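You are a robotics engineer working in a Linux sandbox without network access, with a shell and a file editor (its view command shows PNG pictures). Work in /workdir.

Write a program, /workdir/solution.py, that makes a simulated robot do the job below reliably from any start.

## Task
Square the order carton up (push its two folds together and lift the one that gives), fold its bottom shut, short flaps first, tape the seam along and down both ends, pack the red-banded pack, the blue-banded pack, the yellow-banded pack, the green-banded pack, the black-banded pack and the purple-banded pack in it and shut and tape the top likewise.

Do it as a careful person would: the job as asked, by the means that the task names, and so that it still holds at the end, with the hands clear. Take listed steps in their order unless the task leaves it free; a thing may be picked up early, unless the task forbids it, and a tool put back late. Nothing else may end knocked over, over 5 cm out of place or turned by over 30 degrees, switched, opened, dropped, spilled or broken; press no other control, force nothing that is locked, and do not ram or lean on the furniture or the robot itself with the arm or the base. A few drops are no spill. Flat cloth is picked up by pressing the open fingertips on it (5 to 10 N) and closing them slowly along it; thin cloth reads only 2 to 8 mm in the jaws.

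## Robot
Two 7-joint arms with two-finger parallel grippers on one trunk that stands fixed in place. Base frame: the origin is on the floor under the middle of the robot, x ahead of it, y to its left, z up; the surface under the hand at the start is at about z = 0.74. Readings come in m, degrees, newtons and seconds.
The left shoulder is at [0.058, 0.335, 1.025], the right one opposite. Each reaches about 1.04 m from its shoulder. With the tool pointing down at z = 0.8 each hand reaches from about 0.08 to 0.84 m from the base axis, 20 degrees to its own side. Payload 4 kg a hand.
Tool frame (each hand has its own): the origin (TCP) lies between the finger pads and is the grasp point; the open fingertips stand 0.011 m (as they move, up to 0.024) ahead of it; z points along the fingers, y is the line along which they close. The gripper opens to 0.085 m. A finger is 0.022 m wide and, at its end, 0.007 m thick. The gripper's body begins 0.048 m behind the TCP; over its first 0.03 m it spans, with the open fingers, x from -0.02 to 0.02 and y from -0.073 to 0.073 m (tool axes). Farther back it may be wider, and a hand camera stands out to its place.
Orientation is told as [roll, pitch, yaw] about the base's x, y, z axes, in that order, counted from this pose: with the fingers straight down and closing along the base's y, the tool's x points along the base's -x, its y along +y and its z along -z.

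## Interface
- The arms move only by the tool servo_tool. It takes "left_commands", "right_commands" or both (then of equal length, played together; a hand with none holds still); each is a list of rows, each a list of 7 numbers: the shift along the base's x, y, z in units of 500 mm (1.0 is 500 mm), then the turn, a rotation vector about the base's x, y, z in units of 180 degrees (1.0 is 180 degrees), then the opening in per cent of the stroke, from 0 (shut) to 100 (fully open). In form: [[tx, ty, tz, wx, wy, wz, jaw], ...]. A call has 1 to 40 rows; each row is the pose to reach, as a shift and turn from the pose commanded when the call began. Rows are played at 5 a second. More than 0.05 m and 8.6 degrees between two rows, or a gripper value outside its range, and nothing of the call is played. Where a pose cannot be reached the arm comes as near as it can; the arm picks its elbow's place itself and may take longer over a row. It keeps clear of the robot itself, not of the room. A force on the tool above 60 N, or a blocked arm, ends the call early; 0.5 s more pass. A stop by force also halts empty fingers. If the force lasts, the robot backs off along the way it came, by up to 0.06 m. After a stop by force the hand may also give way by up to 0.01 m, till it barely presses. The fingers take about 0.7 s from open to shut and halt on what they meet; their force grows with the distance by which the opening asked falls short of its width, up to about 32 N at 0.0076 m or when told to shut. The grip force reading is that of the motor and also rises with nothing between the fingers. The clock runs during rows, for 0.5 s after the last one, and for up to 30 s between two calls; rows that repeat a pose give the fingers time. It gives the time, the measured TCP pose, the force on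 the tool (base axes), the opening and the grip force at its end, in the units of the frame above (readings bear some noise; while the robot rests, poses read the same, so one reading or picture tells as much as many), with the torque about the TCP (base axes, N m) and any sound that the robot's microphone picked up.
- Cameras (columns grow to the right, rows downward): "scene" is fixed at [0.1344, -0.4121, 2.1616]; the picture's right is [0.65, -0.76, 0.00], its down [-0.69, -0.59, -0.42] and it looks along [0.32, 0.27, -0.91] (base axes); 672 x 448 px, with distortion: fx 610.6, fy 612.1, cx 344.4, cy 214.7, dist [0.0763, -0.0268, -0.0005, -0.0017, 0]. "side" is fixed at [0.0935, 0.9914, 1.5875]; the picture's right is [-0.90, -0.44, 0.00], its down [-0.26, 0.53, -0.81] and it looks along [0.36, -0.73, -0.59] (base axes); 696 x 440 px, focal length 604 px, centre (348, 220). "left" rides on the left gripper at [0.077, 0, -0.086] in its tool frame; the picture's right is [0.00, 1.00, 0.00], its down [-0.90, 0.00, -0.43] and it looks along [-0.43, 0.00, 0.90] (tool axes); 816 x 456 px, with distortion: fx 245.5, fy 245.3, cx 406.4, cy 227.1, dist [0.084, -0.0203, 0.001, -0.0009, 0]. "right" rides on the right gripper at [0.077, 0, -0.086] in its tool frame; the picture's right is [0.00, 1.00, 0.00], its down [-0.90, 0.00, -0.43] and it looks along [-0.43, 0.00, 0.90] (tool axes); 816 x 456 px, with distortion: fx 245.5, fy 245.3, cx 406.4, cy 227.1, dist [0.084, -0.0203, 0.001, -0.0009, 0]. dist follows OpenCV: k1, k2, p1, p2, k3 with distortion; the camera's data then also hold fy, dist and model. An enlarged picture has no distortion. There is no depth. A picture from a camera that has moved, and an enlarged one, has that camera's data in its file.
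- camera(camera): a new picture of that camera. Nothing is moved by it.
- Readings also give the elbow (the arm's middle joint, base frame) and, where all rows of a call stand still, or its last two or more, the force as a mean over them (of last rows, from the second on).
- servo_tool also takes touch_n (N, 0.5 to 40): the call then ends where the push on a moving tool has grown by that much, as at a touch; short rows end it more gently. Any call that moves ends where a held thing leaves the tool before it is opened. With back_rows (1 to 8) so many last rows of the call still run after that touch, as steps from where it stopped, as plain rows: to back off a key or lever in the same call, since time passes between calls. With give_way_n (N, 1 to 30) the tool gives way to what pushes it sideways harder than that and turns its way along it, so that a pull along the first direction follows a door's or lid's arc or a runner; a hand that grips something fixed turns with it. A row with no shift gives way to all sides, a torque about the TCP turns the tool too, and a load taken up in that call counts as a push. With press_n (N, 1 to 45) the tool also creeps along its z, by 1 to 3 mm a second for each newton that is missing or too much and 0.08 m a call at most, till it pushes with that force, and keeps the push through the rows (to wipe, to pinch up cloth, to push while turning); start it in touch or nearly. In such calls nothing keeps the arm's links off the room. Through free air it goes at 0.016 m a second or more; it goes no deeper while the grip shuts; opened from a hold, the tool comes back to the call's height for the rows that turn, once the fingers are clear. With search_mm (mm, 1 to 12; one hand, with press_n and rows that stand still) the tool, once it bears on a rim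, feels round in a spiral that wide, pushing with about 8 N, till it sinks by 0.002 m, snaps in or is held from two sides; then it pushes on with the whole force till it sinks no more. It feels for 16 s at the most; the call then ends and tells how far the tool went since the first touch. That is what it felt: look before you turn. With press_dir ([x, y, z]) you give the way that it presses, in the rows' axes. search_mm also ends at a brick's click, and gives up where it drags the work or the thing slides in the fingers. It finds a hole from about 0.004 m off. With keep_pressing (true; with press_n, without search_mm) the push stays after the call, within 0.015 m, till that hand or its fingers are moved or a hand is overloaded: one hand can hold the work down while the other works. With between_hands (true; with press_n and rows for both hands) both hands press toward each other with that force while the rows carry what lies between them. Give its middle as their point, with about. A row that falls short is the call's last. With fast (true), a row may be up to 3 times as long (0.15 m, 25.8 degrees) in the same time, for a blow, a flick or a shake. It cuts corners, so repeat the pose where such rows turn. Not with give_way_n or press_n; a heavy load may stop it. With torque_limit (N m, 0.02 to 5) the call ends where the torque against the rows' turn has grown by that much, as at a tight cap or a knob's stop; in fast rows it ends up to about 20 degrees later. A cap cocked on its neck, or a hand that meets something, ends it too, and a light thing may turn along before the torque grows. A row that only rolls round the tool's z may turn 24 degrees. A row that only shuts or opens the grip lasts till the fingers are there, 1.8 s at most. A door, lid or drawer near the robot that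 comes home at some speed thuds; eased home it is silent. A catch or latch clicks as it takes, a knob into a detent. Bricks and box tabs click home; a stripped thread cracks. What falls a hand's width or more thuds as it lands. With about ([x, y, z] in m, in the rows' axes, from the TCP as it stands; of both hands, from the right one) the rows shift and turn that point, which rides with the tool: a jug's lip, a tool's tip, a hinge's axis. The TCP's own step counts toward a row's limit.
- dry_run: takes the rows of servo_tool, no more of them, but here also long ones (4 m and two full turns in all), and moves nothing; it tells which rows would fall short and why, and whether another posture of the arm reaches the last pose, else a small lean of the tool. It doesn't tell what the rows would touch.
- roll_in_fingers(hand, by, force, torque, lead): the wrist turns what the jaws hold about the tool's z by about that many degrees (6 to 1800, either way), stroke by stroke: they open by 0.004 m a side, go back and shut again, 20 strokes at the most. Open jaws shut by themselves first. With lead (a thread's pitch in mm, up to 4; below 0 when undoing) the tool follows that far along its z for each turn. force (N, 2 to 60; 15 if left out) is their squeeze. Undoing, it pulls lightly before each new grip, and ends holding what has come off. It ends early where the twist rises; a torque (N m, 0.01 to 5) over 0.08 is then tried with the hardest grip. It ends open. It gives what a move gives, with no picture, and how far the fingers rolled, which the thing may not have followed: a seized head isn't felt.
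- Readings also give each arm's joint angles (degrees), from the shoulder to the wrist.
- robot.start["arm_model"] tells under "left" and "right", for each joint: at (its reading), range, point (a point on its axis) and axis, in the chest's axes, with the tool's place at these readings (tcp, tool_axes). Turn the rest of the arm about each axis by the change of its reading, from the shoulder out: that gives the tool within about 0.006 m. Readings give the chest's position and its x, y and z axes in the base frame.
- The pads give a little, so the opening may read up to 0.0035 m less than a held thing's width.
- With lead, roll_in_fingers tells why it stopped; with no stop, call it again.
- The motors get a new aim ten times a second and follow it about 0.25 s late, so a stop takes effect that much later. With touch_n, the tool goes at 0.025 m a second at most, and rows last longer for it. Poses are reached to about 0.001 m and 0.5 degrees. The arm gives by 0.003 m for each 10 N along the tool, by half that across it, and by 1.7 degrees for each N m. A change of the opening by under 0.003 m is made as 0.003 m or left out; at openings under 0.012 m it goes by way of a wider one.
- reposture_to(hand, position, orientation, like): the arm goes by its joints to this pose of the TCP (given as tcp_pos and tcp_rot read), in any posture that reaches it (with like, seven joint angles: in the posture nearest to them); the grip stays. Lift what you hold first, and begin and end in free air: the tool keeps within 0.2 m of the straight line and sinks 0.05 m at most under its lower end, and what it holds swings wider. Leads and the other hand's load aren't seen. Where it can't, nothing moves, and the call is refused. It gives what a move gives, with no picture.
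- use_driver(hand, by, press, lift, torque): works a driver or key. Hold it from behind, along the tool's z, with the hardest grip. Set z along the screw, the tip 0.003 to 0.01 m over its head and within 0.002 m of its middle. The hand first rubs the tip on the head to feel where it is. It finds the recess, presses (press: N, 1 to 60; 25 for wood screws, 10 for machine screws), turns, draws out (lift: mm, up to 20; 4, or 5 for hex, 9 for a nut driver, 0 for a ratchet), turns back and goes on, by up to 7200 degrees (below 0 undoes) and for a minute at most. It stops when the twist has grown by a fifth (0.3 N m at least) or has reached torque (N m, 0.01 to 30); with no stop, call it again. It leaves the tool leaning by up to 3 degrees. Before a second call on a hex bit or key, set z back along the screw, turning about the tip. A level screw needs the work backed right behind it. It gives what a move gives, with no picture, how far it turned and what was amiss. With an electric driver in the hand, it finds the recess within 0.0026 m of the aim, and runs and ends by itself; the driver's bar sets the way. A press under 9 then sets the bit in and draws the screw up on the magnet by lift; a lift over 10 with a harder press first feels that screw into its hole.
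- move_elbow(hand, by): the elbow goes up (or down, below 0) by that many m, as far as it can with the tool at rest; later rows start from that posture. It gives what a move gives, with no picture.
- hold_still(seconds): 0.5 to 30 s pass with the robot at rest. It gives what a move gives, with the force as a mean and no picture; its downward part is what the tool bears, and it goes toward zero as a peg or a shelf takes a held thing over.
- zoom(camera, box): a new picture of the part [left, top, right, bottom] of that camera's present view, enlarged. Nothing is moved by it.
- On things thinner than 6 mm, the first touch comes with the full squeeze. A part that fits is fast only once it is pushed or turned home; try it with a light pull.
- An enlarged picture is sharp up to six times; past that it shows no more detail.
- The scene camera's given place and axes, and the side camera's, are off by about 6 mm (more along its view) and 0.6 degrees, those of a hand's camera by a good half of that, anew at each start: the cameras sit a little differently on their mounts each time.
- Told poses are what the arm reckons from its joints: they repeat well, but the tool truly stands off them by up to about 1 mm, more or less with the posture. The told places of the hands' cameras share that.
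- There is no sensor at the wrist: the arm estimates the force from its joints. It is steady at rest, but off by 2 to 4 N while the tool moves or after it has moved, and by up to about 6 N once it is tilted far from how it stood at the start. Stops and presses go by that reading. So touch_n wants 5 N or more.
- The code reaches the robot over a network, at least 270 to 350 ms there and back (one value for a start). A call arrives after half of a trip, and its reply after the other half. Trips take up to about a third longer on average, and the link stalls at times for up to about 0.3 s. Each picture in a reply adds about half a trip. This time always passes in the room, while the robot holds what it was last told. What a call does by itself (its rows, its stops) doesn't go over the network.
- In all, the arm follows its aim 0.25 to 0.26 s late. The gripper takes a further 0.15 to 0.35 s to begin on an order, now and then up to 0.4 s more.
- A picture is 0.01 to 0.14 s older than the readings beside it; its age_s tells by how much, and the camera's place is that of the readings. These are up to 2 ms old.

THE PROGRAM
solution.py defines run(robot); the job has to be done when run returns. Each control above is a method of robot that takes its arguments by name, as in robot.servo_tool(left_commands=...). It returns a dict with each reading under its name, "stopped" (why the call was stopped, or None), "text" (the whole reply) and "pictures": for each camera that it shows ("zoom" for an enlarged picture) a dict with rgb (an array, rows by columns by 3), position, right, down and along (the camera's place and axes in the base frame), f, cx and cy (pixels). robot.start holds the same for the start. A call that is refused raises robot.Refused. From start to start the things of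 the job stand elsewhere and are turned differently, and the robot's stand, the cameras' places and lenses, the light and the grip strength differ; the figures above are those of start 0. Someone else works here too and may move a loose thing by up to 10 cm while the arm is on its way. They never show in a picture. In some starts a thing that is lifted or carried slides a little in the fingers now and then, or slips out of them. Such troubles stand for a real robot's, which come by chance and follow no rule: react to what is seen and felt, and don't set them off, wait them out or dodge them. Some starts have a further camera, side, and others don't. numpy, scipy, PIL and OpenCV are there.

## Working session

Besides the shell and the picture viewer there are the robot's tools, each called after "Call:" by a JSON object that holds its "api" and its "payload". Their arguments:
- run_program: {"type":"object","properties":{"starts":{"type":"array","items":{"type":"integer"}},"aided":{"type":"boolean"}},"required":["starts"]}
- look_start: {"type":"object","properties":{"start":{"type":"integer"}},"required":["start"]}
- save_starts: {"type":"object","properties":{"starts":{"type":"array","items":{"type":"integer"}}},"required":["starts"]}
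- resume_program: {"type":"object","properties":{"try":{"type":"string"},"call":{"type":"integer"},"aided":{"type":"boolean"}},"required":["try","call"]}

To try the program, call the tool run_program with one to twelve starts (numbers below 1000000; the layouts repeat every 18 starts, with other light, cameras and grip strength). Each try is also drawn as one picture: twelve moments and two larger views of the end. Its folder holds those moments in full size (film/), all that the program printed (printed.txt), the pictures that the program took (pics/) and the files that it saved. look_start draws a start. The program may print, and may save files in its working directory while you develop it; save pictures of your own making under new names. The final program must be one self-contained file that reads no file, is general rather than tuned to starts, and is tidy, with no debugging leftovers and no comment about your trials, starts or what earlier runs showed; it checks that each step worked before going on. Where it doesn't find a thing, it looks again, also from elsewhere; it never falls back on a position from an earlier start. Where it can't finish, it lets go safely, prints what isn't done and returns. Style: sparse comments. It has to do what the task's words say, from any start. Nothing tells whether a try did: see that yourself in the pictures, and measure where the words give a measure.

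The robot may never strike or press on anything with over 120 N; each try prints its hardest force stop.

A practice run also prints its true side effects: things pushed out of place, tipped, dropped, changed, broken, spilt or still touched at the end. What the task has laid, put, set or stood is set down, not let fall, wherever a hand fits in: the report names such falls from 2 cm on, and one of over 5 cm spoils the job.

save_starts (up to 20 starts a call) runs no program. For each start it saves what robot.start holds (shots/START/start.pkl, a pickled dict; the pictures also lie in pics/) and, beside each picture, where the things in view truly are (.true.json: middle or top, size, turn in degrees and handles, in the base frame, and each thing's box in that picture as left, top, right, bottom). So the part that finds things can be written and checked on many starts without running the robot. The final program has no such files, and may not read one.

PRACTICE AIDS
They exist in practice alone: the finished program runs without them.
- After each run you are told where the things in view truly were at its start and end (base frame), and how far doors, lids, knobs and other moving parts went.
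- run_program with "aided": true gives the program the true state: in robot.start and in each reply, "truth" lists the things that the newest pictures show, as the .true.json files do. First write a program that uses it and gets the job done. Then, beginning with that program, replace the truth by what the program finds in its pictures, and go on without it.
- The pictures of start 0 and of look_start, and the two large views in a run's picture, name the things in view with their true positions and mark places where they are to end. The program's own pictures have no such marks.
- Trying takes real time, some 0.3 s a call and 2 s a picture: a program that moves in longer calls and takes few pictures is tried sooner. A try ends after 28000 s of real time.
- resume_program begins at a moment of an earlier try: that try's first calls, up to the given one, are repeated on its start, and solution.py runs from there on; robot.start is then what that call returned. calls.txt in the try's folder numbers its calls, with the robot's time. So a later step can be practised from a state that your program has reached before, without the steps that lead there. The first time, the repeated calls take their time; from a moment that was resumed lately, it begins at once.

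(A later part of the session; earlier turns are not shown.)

```bash
cd /workdir && cat dev/steps.py
```

```text
class Carton:
    """The carton: t runs along the seam toward the robot's left, n across it; its flaps reach above its top."""

    def __init__(self, xy, yaw, top, reach=FLAP, half_wide=HALF_WIDE):
        self.top = V(xy[0], xy[1], top)
        self.yaw = yaw
        self.t = rot(Z, yaw) @ Y
        self.n = np.cross(self.t, Z)
        self.reach, self.half_wide = reach, half_wide

    def moved(self, xy, yaw):
        return Carton(xy, yaw, self.top[2], self.reach, self.half_wide)

    def at(self, t=0.0, n=0.0, h=0.0):
        return self.top + t * self.t + n * self.n + h * Z

    def flap(self, out, angle, radius, off=SKIN):
        """A point outside the flap whose wall faces out, folded in by that angle."""
        short = abs(out @ self.t) > 0.5
        s, c = sincos(angle)
        hinge = self.top + (out * HALF_LONG - SHORT_DROP * Z if short else out * HALF_WIDE)
        return hinge + radius * (Z * c - out * s) + off * (out * c + Z * s)

    def distance(self, points):
        d = points - self.top
        beyond = np.stack([abs(d @ self.t) - HALF_LONG, abs(d @ self.n) - self.half_wide, d[..., 2] - self.reach], -1)
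        return norm(np.maximum(beyond, 0)) + np.minimum(beyond.max(-1), 0)

    def locate(self, view, spread=0.12):
        yaws = self.yaw + np.arange(-30, 31, 6)
        if self.reach:
            return locate(view, rim_outline, self.at(h=FLAP), spread, yaws, skews=True)
        outline = carton_outline(self.half_wide + SKIN, HALF_LONG + SKIN, self.top[2] + SKIN - TABLE)
        return locate(view, outline, self.at(h=SKIN), spread, yaws)


class Leaflet(Fit):
    def distance(self, points):
        x, y, z = np.moveaxis((points - self.place) @ rot(Z, self.yaw), -1, 0)
        return np.max([0.45 * z - 0.89 * x, abs(y) - 0.21, z - 0.28], 0)


def squaring(flat, tube):
    """Both hands' paths, stage by stage. Each fingertip's edge sits in the groove of a fold,
    and the carton is drawn to the tube's place while it opens."""
    def tips(side, y, height, tilt, f=0.0):
        across = rot(Z, flat.yaw + f * (tube.yaw - flat.yaw)) @ Y
        middle = flat.place + f * (tube.at(-0.09) - flat.place)
        return tips_at(V(*middle[:2], TABLE + height) + y * across, leaning(side * across, tilt), 80, -PAD)

    def arc(angle, f=1.0, radius=0.177):
        s, c = sincos(angle)
        return tips(-1, -0.02 - radius * c, 0.0036 + radius * s, np.clip(45 - angle / 2, -15, 12), f)

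    rising = ((28, 0), (36, 0.12), (44, 0.32), (53, 0.56), (62, 0.8), (71, 1), (80, 1), (87, 1))
    return {"left": [[tips(1, 0.19, 0.2, 8)], [tips(1, 0.18, 0.08, 8)],
                     [tips(1, 0.18, 0.016, 8), tips(1, 0.206, 0.014, 8), tips(1, 0.206, 0.0038, 8)],
                     [tips(1, 0.196, 0.0038, 8), tips(1, 0.19, 0.0038, 8), tips(1, 0.184, 0.0038, 9.5)],
                     [tips(1, 0.2, 0.005, 10, f) for _, f in rising] + [tips(1, 0.23, 0.06, 15, 1), tips(1, 0.4, 0.22, 10, 1)]],
            "right": [[tips(-1, -0.19, 0.2, 8)], [tips(-1, -0.16, 0.08, 6)],
                      [tips(-1, -0.16, 0.02, 6), tips(-1, -0.206, 0.018, 8), tips(-1, -0.206, 0.01, 12)],
                      [tips(-1, -0.196, 0.01, 12), tips(-1, -0.19, 0.058, 12), tips(-1, -0.184, 0.058, 12)],
                      [arc(a, f) for a, f in rising],
                      [arc(a) for a in (100, 112, 124, 130, 137)], [arc(a) for a in (130, 120, 110, 100, 90)],
                      [arc(90, 1, 0.19)], [arc(90, 1, 0.27)]]}


def quarter_turn(bot, start, goal, rising, half, grip, camera, slants):
    """Squeezes the carton between the hands, turns its rising side up and sets it down at the goal.

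    half is its half size along rising, across and up; each hand's slant toward its camera has a first and a last value.
    """
    hinge = np.cross(rising, Z)

    def pose(hand, angle, gap, lift=0.0):
        f, (s, c) = angle / 90, sincos(angle)
        R = rot(Z, f * (goal.yaw - start.yaw)) @ rot(hinge, angle)
        out = hinge * np.sign(hinge[1]) * SIDE[hand]
        lean, square = sincos(np.interp(f, (0, 1), slants[hand]))
        middle = V(*(start.top + f * (goal.top - start.top))[:2], TABLE + half[0] * s + half[2] * c + lift)
        touch = grip[0] * rising + grip[1] * Z + out * (half[1] + gap + PAD * abs(lean))
        return tips_at(middle + R @ touch, R @ pointing(-out * square - camera * lean, camera), 60)

    closing = {h: [pose(h, 0, 0.03, 0.04), pose(h, 0, 0.02), pose(h, 0, -0.005)] for h in SIDE}
    turning = {h: [pose(h, a, -0.005, 0.012) for a in range(0, 91, 10)] for h in SIDE}
    leaving = {h: [pose(h, 90, -0.005, -0.001), pose(h, 90, 0.012), pose(h, 90, 0.03, 0.05)] for h in SIDE}
    for h in SIDE:
        bot.reach(h, closing[h] + turning[h] + leaving[h])
    bot.move(0.08, **{h: closing[h][:2] for h in SIDE})
    bot.move(0.02, hold=3, **{h: closing[h][2] for h in SIDE})
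    show(bot, 'squeeze')
    bot.move(0.06, 25, **turning)
    show(bot, 'turned')
    bot.move(0.03, **leaving)


def slide_by_flap(bot, c, goal):
    """Pinches the left short flap and slides the open carton to the goal."""
    def pinch(k, jaw, up=0.0):
        return k.flap(k.t, 0, FLAP - 0.012 + up, 0), leaning(-k.n, 15, k.n), jaw

    way = [Carton(c.top + f * (goal.top - c.top), c.yaw + f * (goal.yaw - c.yaw), c.top[2]) for f in np.linspace(0, 1, 7)]
    bot.reach("left", [pinch(c, 60, 0.06)] + [pinch(k, 0) for k in way] + [pinch(goal, 60, 0.06)])
    bot.move(0.1, left=pinch(c, 60))
    bot.grip("left", 0)
    show(bot, 'pinch')
    bot.move(0.08, 25, left=[pinch(k, 0) for k in way])
    bot.grip("left", 60)
    bot.move(0.1, left=pinch(goal, 60, 0.06))


def folding(c):
    """The hands' paths that crease the short flaps, hold them down and crease the long ones over them."""
    t, n = c.t, c.n

    def push(out, angle, off=SKIN):
        edge = -PAD * np.clip((55 - angle) / 10, -1, 1)
        radius = np.interp(angle, (0, 45, 65), (0.082, 0.066, 0.046))
        return tips_at(c.flap(out, angle, radius, off), leaning(out, 35), 80, edge)

    def hook(out, toward, lean, angle, off=SKIN, radius=0.07, along=0.0):
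        R = leaning(toward, lean, out)
        low = -0.007 * np.sign(R[2, 1])
        return tips_at(c.flap(out, angle, radius, off) - along * toward, R, 0, -PAD, low * min(1, angle / 45))

    def straddle(h):
        return tips_at(c.at(0, 0.033, h - SHORT_DROP + SKIN), leaning(t, 3 + 180 * h, n), 90)

    angles = (0, 15, 30, 45, 60, 75, 90, 103)
    left = [shifted(push(t, 0, 0.03), 0.06 * Z), push(t, 0, 0.02)] + [push(t, a) for a in angles]
    right = [hook(-t, -n, 30, 0, 0.02, r, 0.035) for r in (0.13, 0.07)] + [hook(-t, -n, 30, a, along=0.035) for a in angles]
    near = [push(-n, 0, 0.04)] + [push(-n, a) for a in (0, 15, 30, 45, 60, 78, 99)]
    far = ([hook(n, t, 35, 0, 0.02, r) for r in (0.125, 0.075)]
           + [hook(n, t, 35, a, radius=0.075) for a in (0, 15, 30, 45, 60, 75, 92)])
    return ([left, left[-2:3:-1], [shifted(left[4], 0.03 * Z), straddle(0.08), straddle(-0.009)],
             [straddle(0.13)] + far[:2], far[2:], far[-2:3:-1] + [shifted(far[4], 0.05 * Z)]],
            [right, right[-2:3:-1] + [shifted(right[4], 0.08 * Z), shifted(right[4], 0.08 * Z - 0.2 * n)],
             near, near[-2:2:-1] + [shifted(near[3], 0.05 * Z - 0.1 * n)]])


def fold_flaps(bot, c):
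    left, right = folding(c)
    bot.reach("left", sum(left, []))
    bot.reach("right", right[0] + right[1])
    bot.move(0.08, left=left[0], right=right[0])
    show(bot, 'short')
    bot.move(0.12, left=left[1], right=right[1])
    bot.move(0.1, left=left[2])
    bot.reach("right", right[2] + right[3])
    bot.move(0.08, right=right[2])
    show(bot, 'near')
    bot.move(left=left[3])
    bot.move(0.08, left=left[4])
    show(bot, 'far')
    bot.move(0.1, left=left[5], right=right[3])


GUN_GRIP, GUN_SLANT, TAB = V(0.045, 0, 0.002), 44, 0.064
GUN_BALLS = [(ROLL, 0.06), (V(0.23, -0.025, 0), 0.035), (V(-0.045, 0, 0), 0.02)]


def gun_grasp(gun, jaw, up=0.0, slant=GUN_SLANT):
    place, axes = gun
    return place + axes @ GUN_GRIP + up * Z, axes @ leaning(-X, slant), jaw


def gun_lift(gun):
    return [gun_grasp(gun, 0, 0.1), shifted(gun_grasp(gun, 0, 0.22), V(0.04, 0.03, 0))]


def gun_in_hand(shift=0 * X):
    """The gun's place and axes in the tool frame, with its roller shifted toward the nose (x) and along itself (y)."""
    axes = leaning(-X, GUN_SLANT).T
    arm = ROLLER - GUN_GRIP + V(shift[0], 0, shift[1])
    turned = axes @ rot(-Y, heading(V(arm[0], shift[1])))
    return axes @ arm - turned @ ROLLER, turned


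def locate_roller(view, tool):
    place, axes = gun_in_hand()
    view = view.within(tool[0] + tool[1] @ (place + axes @ ROLLER), tool[1] @ axes @ rot(X, 90))
    return locate(view, roller_outline, 0 * X, (0.04, 0.08), range(-24, 25, 8))


def roller_at(c, held, along, height, lean, aside=0.0):
    """Waypoint that puts the roller over the seam, the handle leaning ahead."""
    s, co = sincos(lean)
    nose, back = -Z * co - c.t * s, Z * s - c.t * co
    R = np.column_stack([nose, back, np.cross(nose, back)]) @ held[1].T
    return c.at(along, aside, height) - R @ (held[0] + held[1] @ ROLLER), R, 0


def tape_strokes(c, held):
    """The roller's way: into sight, to the first end, up it and to the middle, on and down the other end, and off."""
    end, top = HALF_LONG + SKIN + ROLLER_RADIUS, SKIN + ROLLER_RADIUS
    wall = end - 0.013
    strokes = ([(-0.05, 0.09, 0, 0.03), (0.012, 0.05, 5, 0.03)],
               [(-end - 0.025, 0.05, -3), (-end - 0.015, -TAB, -3), (-wall, -TAB, -3)],
               [(-wall, -0.002, -3), (-end + 0.012, top - 0.007, 3), (-end + 0.022, top - 0.006, 12), (0, top - 0.006, 15)],
               [(0.05, top - 0.006, 35), (end - 0.022, top - 0.007, 50), (end - 0.009, top - 0.008, 55),
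                (end + 0.003, 0, 57), (end + 0.003, -0.013, 57), (wall, -0.013, 57), (wall, -TAB, 57)],
               [(0.15, -0.06, 48), (0.16, 0.06, 25), (0.02, 0.08, 5)])
    return [[roller_at(c, held, *w) for w in stroke] for stroke in strokes]


def taped(c, views):
    """Whether the tape shows on the seam and on each end."""
    end = HALF_LONG + SKIN
    parts = [[c.at(t, 0, SKIN) for t in np.linspace(-0.1, 0.1, 21)]]
    parts += [[c.at(t, 0, -h) for h in np.linspace(0.012, 0.042, 7)] for t in (end, -end)]
    for points in parts:
        warmth = np.array([v.sample("warmth", np.array(points)[:, None] + V(-0.045, 0, 0.045)[:, None] * c.n) for v in views])
        if np.mean(np.fmax.reduce(warmth[..., 1] - warmth[..., ::2].mean(2)) > 0.2) < 0.85:
            return False
    return True


def astride(c, height, jaw=90):
    """The left hand over both long flaps."""
    return tips_at(c.at(0.088, 0, SKIN + height), leaning(c.t, 38, -c.t), jaw, -PAD)


def beside(c, height):
    """The left hand over the far flap, out of the gun's way."""
    return tips_at(c.at(0.06, 0.076, SKIN + height), leaning(unit(c.t + c.n), 32, c.n - c.t), 0, 0, -0.007)


# Packs: three lie along the seam on the floor, three across them.
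FLOOR = TABLE + 0.006
PACK_IN_HAND = V(0.0135, 0, 0.005)


def pack_grasp(middle, axis, jaw, tilt=0.0, up=0.0):
    """The camera looks along the axis; tilt turns the hand about it."""
    R = rot(axis, tilt) @ pointing(-Z, axis)
    return middle + up * Z - R @ PACK_IN_HAND, R, jaw


def stowing(c, slot, sign):
    """Paths that lower a pack into its slot, and that roll it to the wall and leave."""
    layer, side = slot // 3, (1, -1, 0)[slot % 3]
    axis, across, half = (sign * c.n, c.t, HALF_LONG) if layer else (sign * c.t, c.n, HALF_WIDE)
    lean = side * np.sign(np.cross(Z, across) @ -axis)
    rest = V(*c.top[:2], FLOOR + (1 + 2 * layer) * PACK_RADIUS)
    clear = c.top[2] + FLAP + PACK_RADIUS - rest[2]

    def pose(out, up, tilt, jaw, skew=0.0):
        return pack_grasp(rest + side * out * across, rot(Z, skew) @ axis, jaw, lean * tilt, up)

    drop, wall = half - 0.064, 0.042 if layer else 0.031
    skew = 35 * layer
    lower = [pose(0, clear + 0.04, 0, 0, skew), pose(0, clear - 0.035, 0, 0, skew), pose(0, clear - 0.05, 0, 0),
             pose(drop, 0.05, 10, 0), pose(drop, 0.004 if side else 0.009, 10, 0)]
    leave = [pose(drop, 0.004 if side else 0.009, 10, 68), pose(drop - 0.008, 0.048, 10, 68)]
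    if side:
        leave += [pose(drop - 0.046, 0.052, 0, 0), pose(drop - 0.046, 0.008, 0, 0), pose(wall, 0.008, 8, 0), pose(wall - 0.012, 0.012, 6, 0)]
    return lower, leave, pose(0, clear + 0.04, 0, leave[-1][2])
```

```bash
cd /workdir && cat dev/job.py && cat dev/dbg.py
```

```text
def viewpoint(eye, target, camera):
    """Waypoint from which the camera has the target in the part of its picture that the fingers leave free."""
    R = pointing(target - eye, camera) @ rot(Y, 10)
    return eye - R @ EYE, R, 100


class Job:
    def __init__(self, robot):
        self.bot = Bot(robot)
        self.gain = {h: white_gain(robot.start["pictures"][h]) for h in SIDE}
        self.fix = {h: np.zeros(6) for h in SIDE}
        self.flat = self.carton = self.leaflet = self.gun = self.gun_home = self.spot = None
        self.packs = {}

    def view(self, hand):
        picture = self.bot.robot.camera(camera=hand)["pictures"][hand]
        return View(picture, self.fix[hand], self.gain[hand]).without_fingers(self.bot.width(hand) / 0.00085)

    def look(self, hand, target, distance=0.26, cameras=(X,)):
        back = unit((self.bot.arm[hand].points[1] - target) * V(1, 1, 0))
        options = [[viewpoint(target + distance * unit(Z + slope * back), target, camera)]
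                   for slope in (0, 0.25, 0.5, 0.9) for camera in cameras]
        self.bot.reach(hand, self.bot.easiest(hand, options))
        return self.view(hand)

    def expect(self, carton):
        self.carton, self.bot.things = carton, [self.leaflet, carton]
        return carton

    def survey(self):
        views = [(h, self.view(h)) for h in SIDE]
        front, right = table_edges([v for _, v in views])
        self.bot.wall = right + 0.02
        for h, side in SIDE.items():
            for eye, target, camera in ((V(0.52, 0.38, 1.14), V(0.6, 0.2, TABLE), Y), (V(0.62, 0.28, 1.18), V(0.7, 0.3, TABLE), X),
                                        (V(0.52, 0.14, 1.1), V(0.56, 0.18, TABLE), X - 0.5 * Y)):
                self.bot.reach(h, viewpoint(*(V(1, side, 1) * v for v in (eye, target, camera))))
                views.append((h, self.view(h)))
            self.bot.park(h)
        self.fix = mount_errors(views)

        def best(find):
            return max((find(v) for _, v in views), key=lambda fit: fit.score)

        middle = V(front + 0.22, right + 0.62, TABLE)
        self.leaflet = Leaflet(*best(lambda v: locate(v, leaflet_outline, middle + 0.22 * X, (0.1, 0.2), range(-24, 25, 4))))
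        self.bot.things = [self.leaflet]
        self.flat = best(lambda v: locate_flat(v, middle, 0.16))
        self.gun = self.gun_home = best(lambda v: locate_gun(v, middle, (0.35, 0.65)))
        self.packs = {k: best(lambda v: locate_pack(v, k, middle, (0.3, 0.62))) for k in PACKS}
        x = np.clip(0.585, front + 0.12, self.leaflet.place[0] - 0.19)
        self.spot = V(x, np.interp(x, (0.54, 0.585), (0.08, 0.03)), TABLE)

    def find_carton(self, hand="right"):
        c = self.carton
        fit = c.locate(self.look(hand, c.at(h=c.reach)))
        if fit.score < 0.3:
            raise Trouble("the carton is not in sight")
        return self.expect(c.moved(fit.place, fit.yaw))

    def square(self):
        bot = self.bot
        tube = Carton(self.spot - 0.02 * Y, 0, TABLE + 2 * HALF_WIDE + SKIN, 0, HALF_TUBE - SKIN)
        for _ in range(4):
            ways = squaring(self.flat, tube)
            for h in SIDE:
                bot.reach(h, sum(ways[h], []))
            fits = [locate_flat(self.view(h), self.flat.place, 0.12) for h in SIDE]
            before, self.flat = self.flat, max(fits, key=lambda fit: fit.score)
            if norm(before.place - self.flat.place) < 0.01:
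                break
        ways = squaring(self.flat, tube)
        for stage, speed in zip(zip(*ways.values()), (0.1, 0.1, 0.04, 0.025, 0.06)):
            bot.move(speed, hold=2, **dict(zip(ways, stage)))
            show(bot, 'sq')
        for stage, speed, hold in zip(ways["right"][-4:], (0.05, 0.05, 0.015, 0.15), (35, 3, 3, 0)):
            bot.move(speed, hold=hold, right=stage)
            show(bot, 'sq')
        self.expect(tube)
        self.find_carton()

    def stand_up(self):
        c, goal = self.carton, Carton(self.spot, 10, BOTTOM_UP)
        quarter_turn(self.bot, c.moved(c.at(0.005), c.yaw), goal, -c.n, (HALF_TUBE, HALF_LONG + SKIN, HALF_WIDE + SKIN),
                     (0.03, 0.03), Z, dict.fromkeys(SIDE, (38, -30)))
        self.expect(goal)
        self.settle(48)

    def settle(self, yaw):
        """Brings the open carton to the work spot."""
        self.bot.park("right")
        for _ in range(3):
            c = self.find_carton("left")
            if norm((c.top - self.spot)[:2]) < 0.02 and abs(c.yaw - yaw) < 6:
                return c
            slide_by_flap(self.bot, c, c.moved(self.spot, yaw))
            self.expect(c.moved(self.spot, yaw))
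        raise Trouble("the carton does not stay in place")

    def fold(self):
        c = self.carton
        fold_flaps(self.bot, c)
        self.expect(Carton(c.top, c.yaw, c.top[2], 0.07))

    def find_gun(self):
        self.gun = locate_gun(self.look("right", self.gun.place + 0.07 * rot(Z, self.gun.yaw) @ X), self.gun.place, 0.3)
        if self.gun.score < 0.5:
            raise Trouble("the tape gun is not in sight")
        return self.gun.place, rot(Z, self.gun.yaw)

    def drag_gun(self, goal):
        bot, gun = self.bot, self.find_gun()
        there = goal.place, rot(Z, goal.yaw)
        path = [gun_grasp(*at, slant=10) for at in ((gun, 60, 0.12), (gun, 60), (there, 0, 0.002), (there, 60, 0.12))]
        bot.reach("right", path)
        bot.move(0.1, right=path[1])
        bot.grip("right", 0)
        bot.move(0.06, 20, right=path[2])
        bot.grip("right", 60)
        bot.move(right=path[3])
        self.gun = goal

    def hold_shut(self):
        """The left hand presses both long flaps down."""
        bot, c = self.bot, self.carton
        bot.elbow_out["left"] = ELBOW_OUT
        try:
            bot.reach("left", [astride(c, 0.1), astride(c, -0.012), astride(c, 0.03), beside(c, 0.03), beside(c, -0.012)])
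        finally:
            bot.elbow_out["left"] = ELBOW_IN
        for _ in range(3):
            bot.move(0.08, hold=2, left=[astride(c, 0.015), astride(c, -0.012)])
            show(bot, 'astride')
            fit = locate(self.view("left"), lid_outline, c.at(h=SKIN), 0.04, c.yaw + np.arange(-12, 13, 4))
            before, c = c, self.expect(Carton(fit.place, fit.yaw, c.top[2], 0))
            if norm(c.top - before.top) < 0.008:
                return c
            self.let_up()
        raise Trouble("the flaps do not lie shut")

    def let_up(self):
        p, R, _ = self.bot.aim["left"]
        self.bot.move(0.12, left=[(p + 0.008 * Z, R, 100), (p + 0.04 * Z, R, 100)])

    def take_gun(self):
        bot = self.bot
        gun = self.find_gun()
        lift = gun_lift(gun)
        bot.reach("right", [gun_grasp(gun, 60, 0.12), gun_grasp(gun, 60)] + lift)
        bot.move(0.1, right=gun_grasp(gun, 60))
        bot.grip("right", 0)
        place, axes = gun_in_hand()
        bot.load["right"] = [(*(place + axes @ middle), radius) for middle, radius in GUN_BALLS]
        bot.move(0.12, right=lift)

    def lay_gun_down(self):
        bot, gun = self.bot, (self.gun.place, rot(Z, self.gun.yaw))
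        lift = gun_lift(gun)
        bot.reach("right", lift[::-1] + [gun_grasp(gun, 0)])
        bot.move(0.1, right=[lift[0], gun_grasp(gun, 0, 0.02)])
        bot.move(0.03, right=gun_grasp(gun, 0))
        bot.load["right"] = []
        bot.grip("right", 60)
        bot.move(right=gun_grasp(gun, 60, 0.12))

    def run_tape(self):
        bot, c = self.bot, self.carton
        sight, onto, first, second, off = tape_strokes(c, gun_in_hand())
        bot.reach("right", sight + onto + first, first[-1:] + second + off)
        bot.move(0.08, hold=2, right=sight)
        fit = locate_roller(self.view("left"), bot.pose("right"))
        held = gun_in_hand(fit.place)
        sight, onto, first, second, off = tape_strokes(c, held)
        bot.move(0.1, right=onto[:2])
        bot.move(0.02, hold=2, right=onto[2])
        show(bot, 'stick')
        bot.move(0.05, 25, right=first)
        show(bot, 'mid')
        bot.ease("right", second + off)
        fit = locate_roller(self.view("left"), bot.pose("right"))
        self.let_up()
        bot.move(0.12, left=beside(c, 0.03))
        bot.move(0.05, left=beside(c, -0.012))
        bot.move(0.045, 25, hold=1, right=second[:-2])
        bot.move(0.03, hold=1, right=second[-2])
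        show(bot, 'in')
        bot.move(0.04, hold=1, right=second[-1])
        show(bot, 'far')
        bot.move(0.08, right=off)
        show(bot, 'off')
        bot.shift(0.1, left=0.08 * Z)

    def tape_holds(self):
        bot, c, views = self.bot, self.carton, []
        for h, side in SIDE.items():
            edge = c.at(side * HALF_LONG)
            options = [[viewpoint(edge + 0.2 * unit(side * c.t + up * Z - aside * c.n), edge, camera)]
                       for aside in (0.3, 1) for up in (1.2, 2) for camera in (-side * c.t, side * c.t, c.n)]
            bot.reach(h, bot.easiest(h, options))
            views.append(self.view(h))
        return taped(c, views)

    def tape(self):
        if self.gun.place[0] < 0.495:
            self.drag_gun(self.gun._replace(place=V(0.505, *self.gun.place[1:])))
        self.hold_shut()
        self.take_gun()
        self.run_tape()
        self.lay_gun_down()
        if not self.tape_holds():
            raise Trouble("the tape does not cover the seam and both ends")

    def turn_over(self):
        bot, c = self.bot, self.carton
        long, wide, tall = HALF_LONG + SKIN, HALF_WIDE + SKIN, (BOTTOM_UP + SKIN - TABLE) / 2
        lying = Carton(self.spot, 85, TABLE + 2 * long, 0)
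        quarter_turn(bot, c, lying, c.t, (long, wide, tall), (0.04, 0.06), -c.t, {"left": (-38, -38), "right": (35, -35)})
        self.expect(lying)
        quarter_turn(bot, lying, lying, lying.t, (tall, wide, long), (-0.005, 0.055), -lying.t,
                     {"left": (-35, -38), "right": (-15, -38)})
        self.expect(Carton(self.spot, 85, UPRIGHT))
        self.settle(np.interp(self.spot[0], (0.54, 0.585), (64, 57)))

    def find_pack(self, hand, colour):
        fit = self.packs[colour]
        fit = locate_pack(self.look(hand, fit.place, 0.24, [rot(Z, fit.yaw) @ X, X]), colour, fit.place, 0.15)
        if fit.score < 0.5:
            raise Trouble("the %s pack is not in sight" % colour)
        self.packs[colour] = fit
        return fit.place, rot(Z, fit.yaw) @ X

    def fetch(self, hand, colour):
        """Draws a far pack nearer."""
        bot, fit = self.bot, self.packs[colour]
        goal = V(min(fit.place[0] - 0.05, 0.69), *fit.place[1:])
        options = []
        for lean in (10, 20, 30, 38):
            R = leaning(-X, lean, rot(Z, fit.yaw) @ X)
            short = (0.004 + 0.022 * abs(R[2, 1])) * R[:, 2]
            options.append([(fit.place - 0.08 * R[:, 2], R, 82), (fit.place - short, R, 82),
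                            (goal - short + 0.002 * Z, R, 0), (goal - 0.08 * R[:, 2], R, 82)])
        path = bot.easiest(hand, options)
        bot.reach(hand, path)
        bot.move(0.08, **{hand: path[1]})
        bot.grip(hand, 0)
        bot.move(0.1, **{hand: path[2]})
        bot.grip(hand, 82)
        bot.move(**{hand: path[3]})
        self.packs[colour] = fit._replace(place=goal)

    def pack(self, colour):
        bot, c = self.bot, self.carton
        hand = "left" if self.packs[colour].place[1] > c.top[1] else "right"
        bot.park("right" if hand == "left" else "left")
        for _ in range(3):
            middle, axis = self.find_pack(hand, colour)
            grasp = [pack_grasp(middle, axis, jaw, up=up) for jaw, up in ((82, 0.08), (82, 0), (0, 0.07), (0, 0.27))]
            grasp[-1] = bot.arm[hand].drawn_in(grasp[-1])
            if bot.comfort(hand, grasp) > 10:
                break
            self.fetch(hand, colour)
        lower, leave, out = max((stowing(c, PACKS.index(colour), sign) for sign in (1, -1)),
                                key=lambda s: bot.comfort(hand, grasp, s[0] + s[1]))
        bot.reach(hand, grasp, lower + leave)
        bot.move(0.1, **{hand: grasp[1]})
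        bot.grip(hand, 0)
        bot.load[hand] = [(x + PACK_IN_HAND[0], 0, PACK_IN_HAND[2], 0.03) for x in (-0.06, 0, 0.06)]
        bot.move(0.15, **{hand: grasp[2:]})
        self.view(hand)
        bot.reach(hand, lower + leave)
        self.view(hand)
        bot.move(0.08, **{hand: lower[:-1]})
        bot.move(0.04, **{hand: lower[-1]})
        bot.load[hand] = []
        bot.grip(hand, leave[0][2])
        bot.move(0.06, **{hand: leave[:3]})
        if leave[3:]:
            bot.move(0.04, **{hand: leave[3:5]})
        bot.move(0.12, **{hand: leave[5:] + [out]})
        self.find_carton(hand)

    def return_gun(self):
        if norm(self.gun.place - self.gun_home.place) > 0.02:
            self.drag_gun(self.gun_home)
        for h in SIDE:
            self.bot.park(h)

    def steps(self):
        return ([("look round", self.survey), ("square the carton", self.square), ("stand it bottom up", self.stand_up),
                 ("fold the bottom", self.fold), ("tape the bottom", self.tape), ("turn it upright", self.turn_over)]
                + [("pack the %s-banded pack" % k, lambda k=k: self.pack(k)) for k in PACKS]
                + [("fold the top", self.fold), ("tape the top", self.tape), ("put the tape gun back", self.return_gun)])


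# ---- dev only
import json, sys
from PIL import Image
np.set_printoptions(precision=4, suppress=True, linewidth=200)
AM={'left': {'at': [-17.77, 29.33, -52.24, 82.73, 23.1, 79.15, 144.84], 'range': [[-175.0, 175.0], [-126.0, 126.0], [-175.0, 175.0], [2.0, 145.0], [-175.0, 175.0], [-117.0, 117.0], [-175.0, 175.0]], 'point': [[0.06, 0.33, -0.1284], [0.0584, 0.3351, 0.0], [0.1545, 0.3726, 0.1834], [0.2497, 0.399, 0.3693], [0.414, 0.276, 0.3327], [0.4989, 0.2158, 0.3129], [0.4988, 0.2153, 0.1454]], 'axis': [[0.0, 0.0, -1.0], [-0.3052, 0.9523, 0.0], [0.4664, 0.1495, 0.8718], [0.4694, 0.7935, -0.3872], [0.8027, -0.5662, -0.1873], [0.5761, 0.8174, -0.002], [-0.0003, -0.0022, -1.0]], 'slides': [False, False, False, False, False, False, False], 'tcp': [0.4987, 0.215, 0.0034], 'tool_axes': [[-1.0, 0.0004, 0.0003], [0.0004, 1.0, -0.0022], [-0.0003, -0.0022, -1.0]]}, 'right': {'at': [-28.53, 33.15, -68.18, 84.94, 30.73, 82.55, 139.75], 'range': [[-175.0, 175.0], [-126.0, 126.0], [-175.0, 175.0], [2.0, 145.0], [-175.0, 175.0], [-117.0, 117.0], [-175.0, 175.0]], 'point': [[0.06, -0.33, -0.1284], [0.0574, -0.3347, 0.0], [0.1555, -0.3953, 0.1761], [0.2533, -0.4458, 0.3555], [0.4078, -0.3077, 0.3319], [0.4878, -0.2396, 0.3183], [0.4877, -0.2392, 0.1508]], 'axis': [[0.0, 0.0, 1.0], [0.4777, 0.8785, 0.0], [-0.4805, 0.2612, -0.8372], [-0.5053, 0.6978, 0.5077], [-0.7564, -0.6413, 0.1286], [-0.6466, 0.7628, 0.0012], [-0.0001, -0.0017, 1.0]], 'slides': [False, False, False, False, False, False, False], 'tcp': [0.4877, -0.239, 0.0088], 'tool_axes': [[-1.0, -0.0007, -0.0001], [-0.0007, 1.0, 0.0017], [0.0001, 0.0017, -1.0]]}}
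class Wrap:
    def __init__(s, robot):
        s.r=robot; s.truth={}; s.Refused=robot.Refused; s.n=0; s.log=[]; s.qq=None
        st=dict(robot.start); s.take(st)
        if 'left_tcp_pos' not in st: st.update(s.hold_still(seconds=0.5))
        s.resumed=st['t']>0.1
        if 'arm_model' not in st or s.resumed: st['arm_model']=AM
        s.start=st
    def take(s,r):
        for t in r.get('truth',[]) or []: s.truth[t['name']]=t
        for p in (r.get('pictures') or {}).values(): s.pic=p
        return r
    def __getattr__(s,k):
        def f(**a):
            try: r=s.take(getattr(s.r,k)(**a)); s.n+=1
            except s.Refused as e: log('  refused',k,str(e)[:150]); raise
            if 'left_tcp_pos' in r:
                ex=[l[:130] for l in r['text'].split('\n') if not l.startswith(('t:','left_','right_','chest','truth','stops so','hardest','heard: rip')) and 'joints allow' not in l and l.strip()]
                if ex and k!='hold_still': log('  #%d %s'%(s.n,k[:5]),*[e.split('; the comm')[0] for e in ex])
                if k=='move_elbow': log('  elbow',a['hand'],round(a['by'],3),np.round(r[a['hand']+'_joint angles']).astype(int))
                if k=='reposture_to': log('  swing',a['hand'],np.round(r[a['hand']+'_joint angles']).astype(int),'off',int(abs(V(*a['like'])-r[a['hand']+'_joint angles']).max()))
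                s.qq={h:r[h+'_joint angles'] for h in SIDE}
            s.log.append(s.qq); json.dump(s.log,open('joints.json','w'))
            return r
        return f
    def where(s):
        import traceback; f=traceback.extract_stack()[-3]; return '%s:%d'%(f.name,f.lineno)
def setup(robot):
    w=Wrap(robot)
    if 'left' not in w.start.get('pictures',{}) or 'right' not in w.start['pictures']: w.start['pictures']={h:{'rgb':np.full((2,2,3),200)} for h in SIDE}
    j=Job(w); b=j.bot
    if w.resumed:
        b.aim={h:(*b.pose(h),min(100,b.width(h)/0.00085) if b.now[h+'_gripper_force']<8 else 0) for h in SIDE}
    return j
LOG=[]
def log(*a):
    LOG.append(' '.join(map(str,a))); open('log.txt','a').write(LOG[-1]+'\n')
def show(b,tag,hands=SIDE):
    log(tag,'#%d'%b.robot.n,b.heard.replace('heard: ',''),*[f"| {h[0]} {np.round(b.pose(h)[0]*1000).astype(int)} F{b.force(h)} w{b.width(h)*1000:.0f}" for h in hands])
def savepic(p,name):
    Image.fromarray(p['rgb']).save(name+'.png')
    json.dump({a:(b.tolist() if hasattr(b,'tolist') else b) for a,b in p.items() if a!='rgb'},open(name+'.json','w'))
def pic(b,cam,name): savepic(b.robot.camera(camera=cam)['pictures'][cam],name)
def zoom_at(b,cam,P,half,name):
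    c=b.robot.camera(camera=cam)['pictures'][cam]; d=P-c['position']; z=d@c['along']; u=V(c['cx']+c['f']*(d@c['right'])/z,c['cy']+c['f']*(d@c['down'])/z); r=c['f']*half/z
    H,W=c['rgb'].shape[:2]
    savepic(b.robot.zoom(camera=cam,box=[int(v) for v in (max(0,u[0]-r*1.5),max(0,u[1]-r),min(W,u[0]+r*1.5),min(H,u[1]+r))])['pictures']['zoom'],name)
def state(b,tag='',new=True):
    if new: return
    T=b.robot.truth; c=T.get('order carton',{})
    log('  C',tag,'#%d'%b.robot.n,T.get('order carton inside',{}).get('top'),c.get('yaw'),c.get('tilt'),' '.join(''.join(w[0] for w in k.split()[2:])+'=%.0f'%v['now'] for k,v in sorted(T.items()) if 'now' in v and 'carton' in k and abs(v['now'])>0.6 and not k.endswith(('back wall','right wall'))))
def why(b,hand,path):
    A=b.arm[hand]; q=A.postures(path[0]); out=[]
    ms=[b.foresee(hand,q,path[:k])[0].max() for k in range(1,len(path)+1)]; bad=[k for k,m in enumerate(ms) if m<3]; out.append('bad %d/%d'%(bad[0],len(ms)) if bad else 'path %d'%ms[-1])
    if bad: return out[0]
    for way in free_ways(b.aim[hand],path[0],SIDE[hand])[:2]:
        q=b.joints(hand); w={}
        for i,pose in enumerate(filled([b.aim[hand]]+way)):
            q2,miss=A.solve(q,pose)
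            for k,v in zip(['slack','jump','miss','wall','mast','other','table']+list('ABCDEFGHIJK'),[A.slack(q2)[0],40-abs(q2-q).max(),50-2e4*miss[0],*b.room(hand,q2)[:,0]]):
                if v<w.get(k,(10,))[0]: w[k]=(int(v),i)+((q2[0].round().astype(int).tolist(),) if k=='slack' else ())
            q=q2
        out.append('| %s of %d then %d'%(w,i,b.foresee(hand,q,path)[0][0]))
    return ' '.join(out)
_reach=Bot.reach
def reach(b,hand,path,*a,**k):
    try: return _reach(b,hand,path,*a,**k)
    except Trouble as e:
        if str(e).endswith('no clear way'): raise Trouble('%s at %s: %s'%(e,b.robot.where(),why(b,hand,path if isinstance(path,list) else [path]))) from None
        raise
Bot.reach=reach
import pickle,base64
_view=Job.view
def view(j,hand):
    v=_view(j,hand); w=j.bot.robot; b=j.bot
    Image.fromarray(w.pic['rgb']).save('v%03d.png'%w.n)
    pickle.dump(dict(pic={k:x for k,x in w.pic.items() if k!='rgb'},hand=hand,fix=j.fix[hand],gain=j.gain[hand],jaw=b.width(hand)/0.00085,truth=w.truth,pose=b.pose(hand),carton=j.carton and vars(j.carton),by=sys._getframe(1).f_code.co_name+' '+sys._getframe(2).f_code.co_name),open('v%03d.pkl'%w.n,'wb'))
    if hand=='left' and b.load['right'] and 'red tape gun' in w.truth:
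        p,R=b.pose('right'); g=w.truth['red tape gun']; log('   gun',(1000*R.T@(V(*g['handles'][0])-p)).round(),g['tilt'])
    if b.load[hand]:
        p,R=b.pose(hand)
        for k,t in w.truth.items():
            if 'pack' in k and norm(V(*t['centre'])-p)<0.06: log('   held #%d'%w.n,k[:5],(1000*R.T@(V(*t['centre'])-p)).round(),t['tilt'])
    return v
_locate=locate
def locate(view,outline,near,spread,*a,**k):
    f=_locate(view,outline,near,spread,*a,**k); T=W.truth if W else {}; fr=sys._getframe(1); who=fr.f_code.co_name; t=None
    try:
        if who=='locate_gun': g=T['red tape gun']; t=V(*g['handles'][0]),g['yaw'],360
        if who=='locate_pack': who=fr.f_locals['colour']; g=T[who+'-banded pack']; t=V(*g['centre']),g['yaw']-90,360
        if who=='locate_flat': g=T['order carton']; t=V(*g['centre'])+rot(Z,g['yaw'])@X*0.09,g['yaw']+90,180
        if who in('locate','hold_shut'): g=T['order carton']; t=(V(*g['centre'])+T['order carton back wall']['centre'])/2,g['yaw']+90,180
    except KeyError: pass
    if not any(x.name=='survey' for x in __import__('traceback').extract_stack()):
        log('   see #%d'%W.n,who.replace('locate_',''),f.place[:2].round(3),'%.0f/%.1f (%d)'%(f.yaw,f.skew,100*f.score),*(('err',(1000*(f.place-t[0])[:2]).round(1),'%.1f'%wrap(f.yaw-t[1],t[2])) if t else ()))
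        if who in('locate','hold_shut') and T: state(W.bot,new=False)
    return f
W=None; STATE=None; STOP=99
def dump(j,i):
    d={k:(vars(v) if isinstance(v,Carton) else tuple(v) if isinstance(v,Fit) else {a:tuple(x) if isinstance(x,Fit) else x for a,x in v.items()} if isinstance(v,dict) else v) for k,v in vars(j).items() if k!='bot'}
    open('state%d.txt'%i,'w').write(base64.b64encode(pickle.dumps((i,j.bot.robot.n,j.bot.wall,j.bot.robot.start['arm_model'],d),2)).decode())
def restore(j):
    i,j.bot.robot.n,j.bot.wall,am,d=pickle.loads(base64.b64decode(STATE))
    st=j.bot.now; j.bot.arm={h:Arm(am[h],V(*st['chest position']),np.array(st['chest axes'])) for h in SIDE}
    for k,v in d.items():
        if k=='carton' and v: c=Carton((0,0),0,0); vars(c).update(v); v=c
        elif k=='leaflet': v=Leaflet(*v)
        elif k=='packs': v={a:Fit(*x) for a,x in v.items()}
        elif isinstance(v,tuple) and len(v)==4: v=Fit(*v)
        setattr(j,k,v)
    j.bot.things=[t for t in (j.leaflet,j.carton) if t]
    return i
def exp(j,first):
    marks=[]
    try:
        for i,(name,step) in list(enumerate(j.steps()))[first:STOP]:
            if i: dump(j,i)
            marks.append('%d@%d'%(i,j.bot.robot.n)); log('== %d %s #%d t%.0f'%(i,name,j.bot.robot.n,j.bot.now['t'])); step()
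            if i==0: log('   fix',*[(1000*v).round(1) for v in j.fix.values()],'wall',j.bot.wall,'spot',j.spot,'scores',[int(100*f.score) for f in (j.leaflet,j.flat,j.gun,*j.packs.values())])
        dump(j,i+1)
    finally: print(*marks)
def run(robot):
    global W
    Job.view=view; j=setup(robot); W=j.bot.robot; W.bot=j.bot
    try: exp(j,restore(j) if STATE else 0)
    except Trouble as e:
        import traceback; log('TROUBLE',e,[(f.name,f.lineno) for f in traceback.extract_tb(e.__traceback__)][2:5]); print(LOG[-1])
```

```bash
cd /workdir && ls runs | tail -14 && ./lg 057_start1 sq | tail -22 && ./lg 057_start2 sq | head -24; ls runs/057_start1* | head -60 | tr '\n' ' '; tail -5 runs/057_start1*/calls.txt | cut -c1-300
```

```text
047_start0
048_start0
049_start0
050_start0
051_start0
052_start0
053_start0
054_start0
055_start0
056_start0
057_start1
057_start2
057_start3
057_start36
== 0 look round #0 t0
 fix [-1.2 3.3 -0.5 1.6 -5.1 4. ] [-3.3 5.3 -3.9 5.5 8. 1.8] wall -0.61 spot [0.547 0.0722 0.74 ] scores [75, 77, 79, 77, 81, 82, 
 see #21 flat [ 0.499 -0.021] 0/0.0 (71) err [ 3.7 -1.2] 0.1
 see #22 flat [ 0.496 -0.026] 0/0.0 (71) err [ 1.3 -5.5] 0.3
 see #35 locate [0.545 0.051] -0/0.0 (80) err [-2.2 3.3] -0.2
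 C #35 [0.484, 0.046, 0.833] -90.0 0 lw=92
== 2 stand it bottom up #35 t120
turned #46 | l [544 210 941] F[-1.1 8.2 0. ] w52 | r [592 -59 940] F[ 1.8 -7.7 -1.9] w52
 see #51 locate [0.549 0.073] 10/-2.0 (78) err [-0.3 -0.3] 0.2
 C #51 [0.548, 0.076, 0.961] -80.0 90 btf=2 lw=88
pinch #54 | l [ 530 182 1043] F[ 1.2 -1. -0.2] w4 | r [ 420 -340 1060] F[-0.7 0.5 -0.2] w85
 see #59 locate [0.548 0.071] 49/-0.8 (79) err [-0. -0.2] 0.1
 C #59 [0.548, 0.072, 0.961] -41.0 90 btf=2 lw=90
== 3 fold the bottom #59 t192
short #66 | l [498 116 977] F[2.5 0.2 4.4] w68 | r [607 58 978] F[1.2 0.2 4. ] w0
near #71 | l [569 98 972] F[1.2 0.2 3.7] w77 | r [518 38 988] F[ 1. 0.7 10.6] w69
far #73 | l [560 99 993] F[3. 1.5 3.5] w0 | r [517 37 988] F[-0.5 -1.1 12.7] w69
 #74 servo row 5 (right hand): LEFT
== 4 tape the bottom #75 t255
 see #78 gun [ 0.399 -0.344] -0/0.0 (72) err [-1. -1.4] 0.6
 #80 servo the right upper arm leant on something, up to 78 N row 19 (right hand): the arm was blocked (upper arm on something out
TROUBLE row 19 (right hand): the arm was blocked (upper arm on something outside) [('tape', 1228), ('drag_gun', 1138), ('reach', 1
--- 057_start2
== 0 look round #0 t0
 fix [ 2.1 4.1 1.3 -2.2 -1.2 0.3] [ 2.6 2.9 -1.9 1. 4.7 -3.5] wall -0.615 spot [0.585 0.03 0.74 ] scores [71, 74, 78, 67, 44, 62, 
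 see #21 flat [ 0.598 -0.021] 0/0.0 (68) err [ 3.5 -1.3] 0.1
 see #22 flat [ 0.596 -0.022] -1/0.0 (72) err [ 0.8 -2.1] -0.7
 see #35 locate [0.585 0.01 ] -1/0.0 (69) err [-0.4 2.7] -1.4
 C #35 [0.523, 0.004, 0.833] -90.0 0 lw=92
== 2 stand it bottom up #35 t119
 #41 servo the right upper arm leant on something, up to 28 N
 #42 move_ the right upper arm leant on something, up to 32 N
turned #46 | l [582 168 940] F[-1.3 8.3 1.7] w52 | r [ 630 -102 941] F[-0.4 -8.4 -0.1] w51
 see #51 locate [0.588 0.032] 11/-1.1 (79) err [-0.7 0.8] 0.7
 C #51 [0.588, 0.033, 0.961] -80.0 90 lw=89
pinch #54 | l [ 567 142 1043] F[-0.9 0.4 1.9] w4 | r [ 420 -340 1060] F[-0.2 0.8 1.4] w85
 see #59 locate [0.584 0.03 ] 47/0.1 (81) err [-1.1 0.5] -0.6
 C #59 [0.586, 0.03, 0.961] -42.0 90 lw=90
== 3 fold the bottom #59 t194
short #67 | l [536 76 977] F[1.1 0.4 6.8] w68 | r [644 16 978] F[-1.9 0.2 5.8] w0
near #72 | l [606 56 972] F[0.1 1.1 5.2] w77 | r [553 -2 988] F[-1.2 0.8 11.4] w69
far #74 | l [598 58 992] F[3.4 0.5 6.4] w0 | r [552 -3 988] F[-2.4 -1.9 11.3] w69
== 4 tape the bottom #75 t261
astride #83 | l [520 87 984] F[-1.5 1.9 22.4] w78 | r [ 465 -99 1087] F[-1.9 -1.5 3. ] w68
 see #84 hold_shut [0.586 0.033] 50/0.0 (77) err [-0.7 -0.3] -0.2
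 C #84 [0.584, 0.035, 0.961] -40.0 90 bbf=90 btf=1 fbf=90 ftf=1 lbf=90 lw=88 rbf=90
calls.txt film film.png joints.json log.txt pics printed.txt solution.py state1.txt state2.txt state3.txt state4.txt v001.pkl v001.png v002.pkl v002.png v005.pkl v005.png v007.pkl v007.png v009.pkl v009.png v013.pkl v013.png v015.pkl v015.png v017.pkl v017.png v021.pkl v021.png v022.pkl v022.png v035.pkl v035.png v051.pkl v051.png v059.pkl v059.png v078.pkl v078.png 76 257.6 s move_elbow
77 264.8 s servo_tool
78 265.1 s camera
79 267.8 s move_elbow
80 273.1 s servo_tool
```

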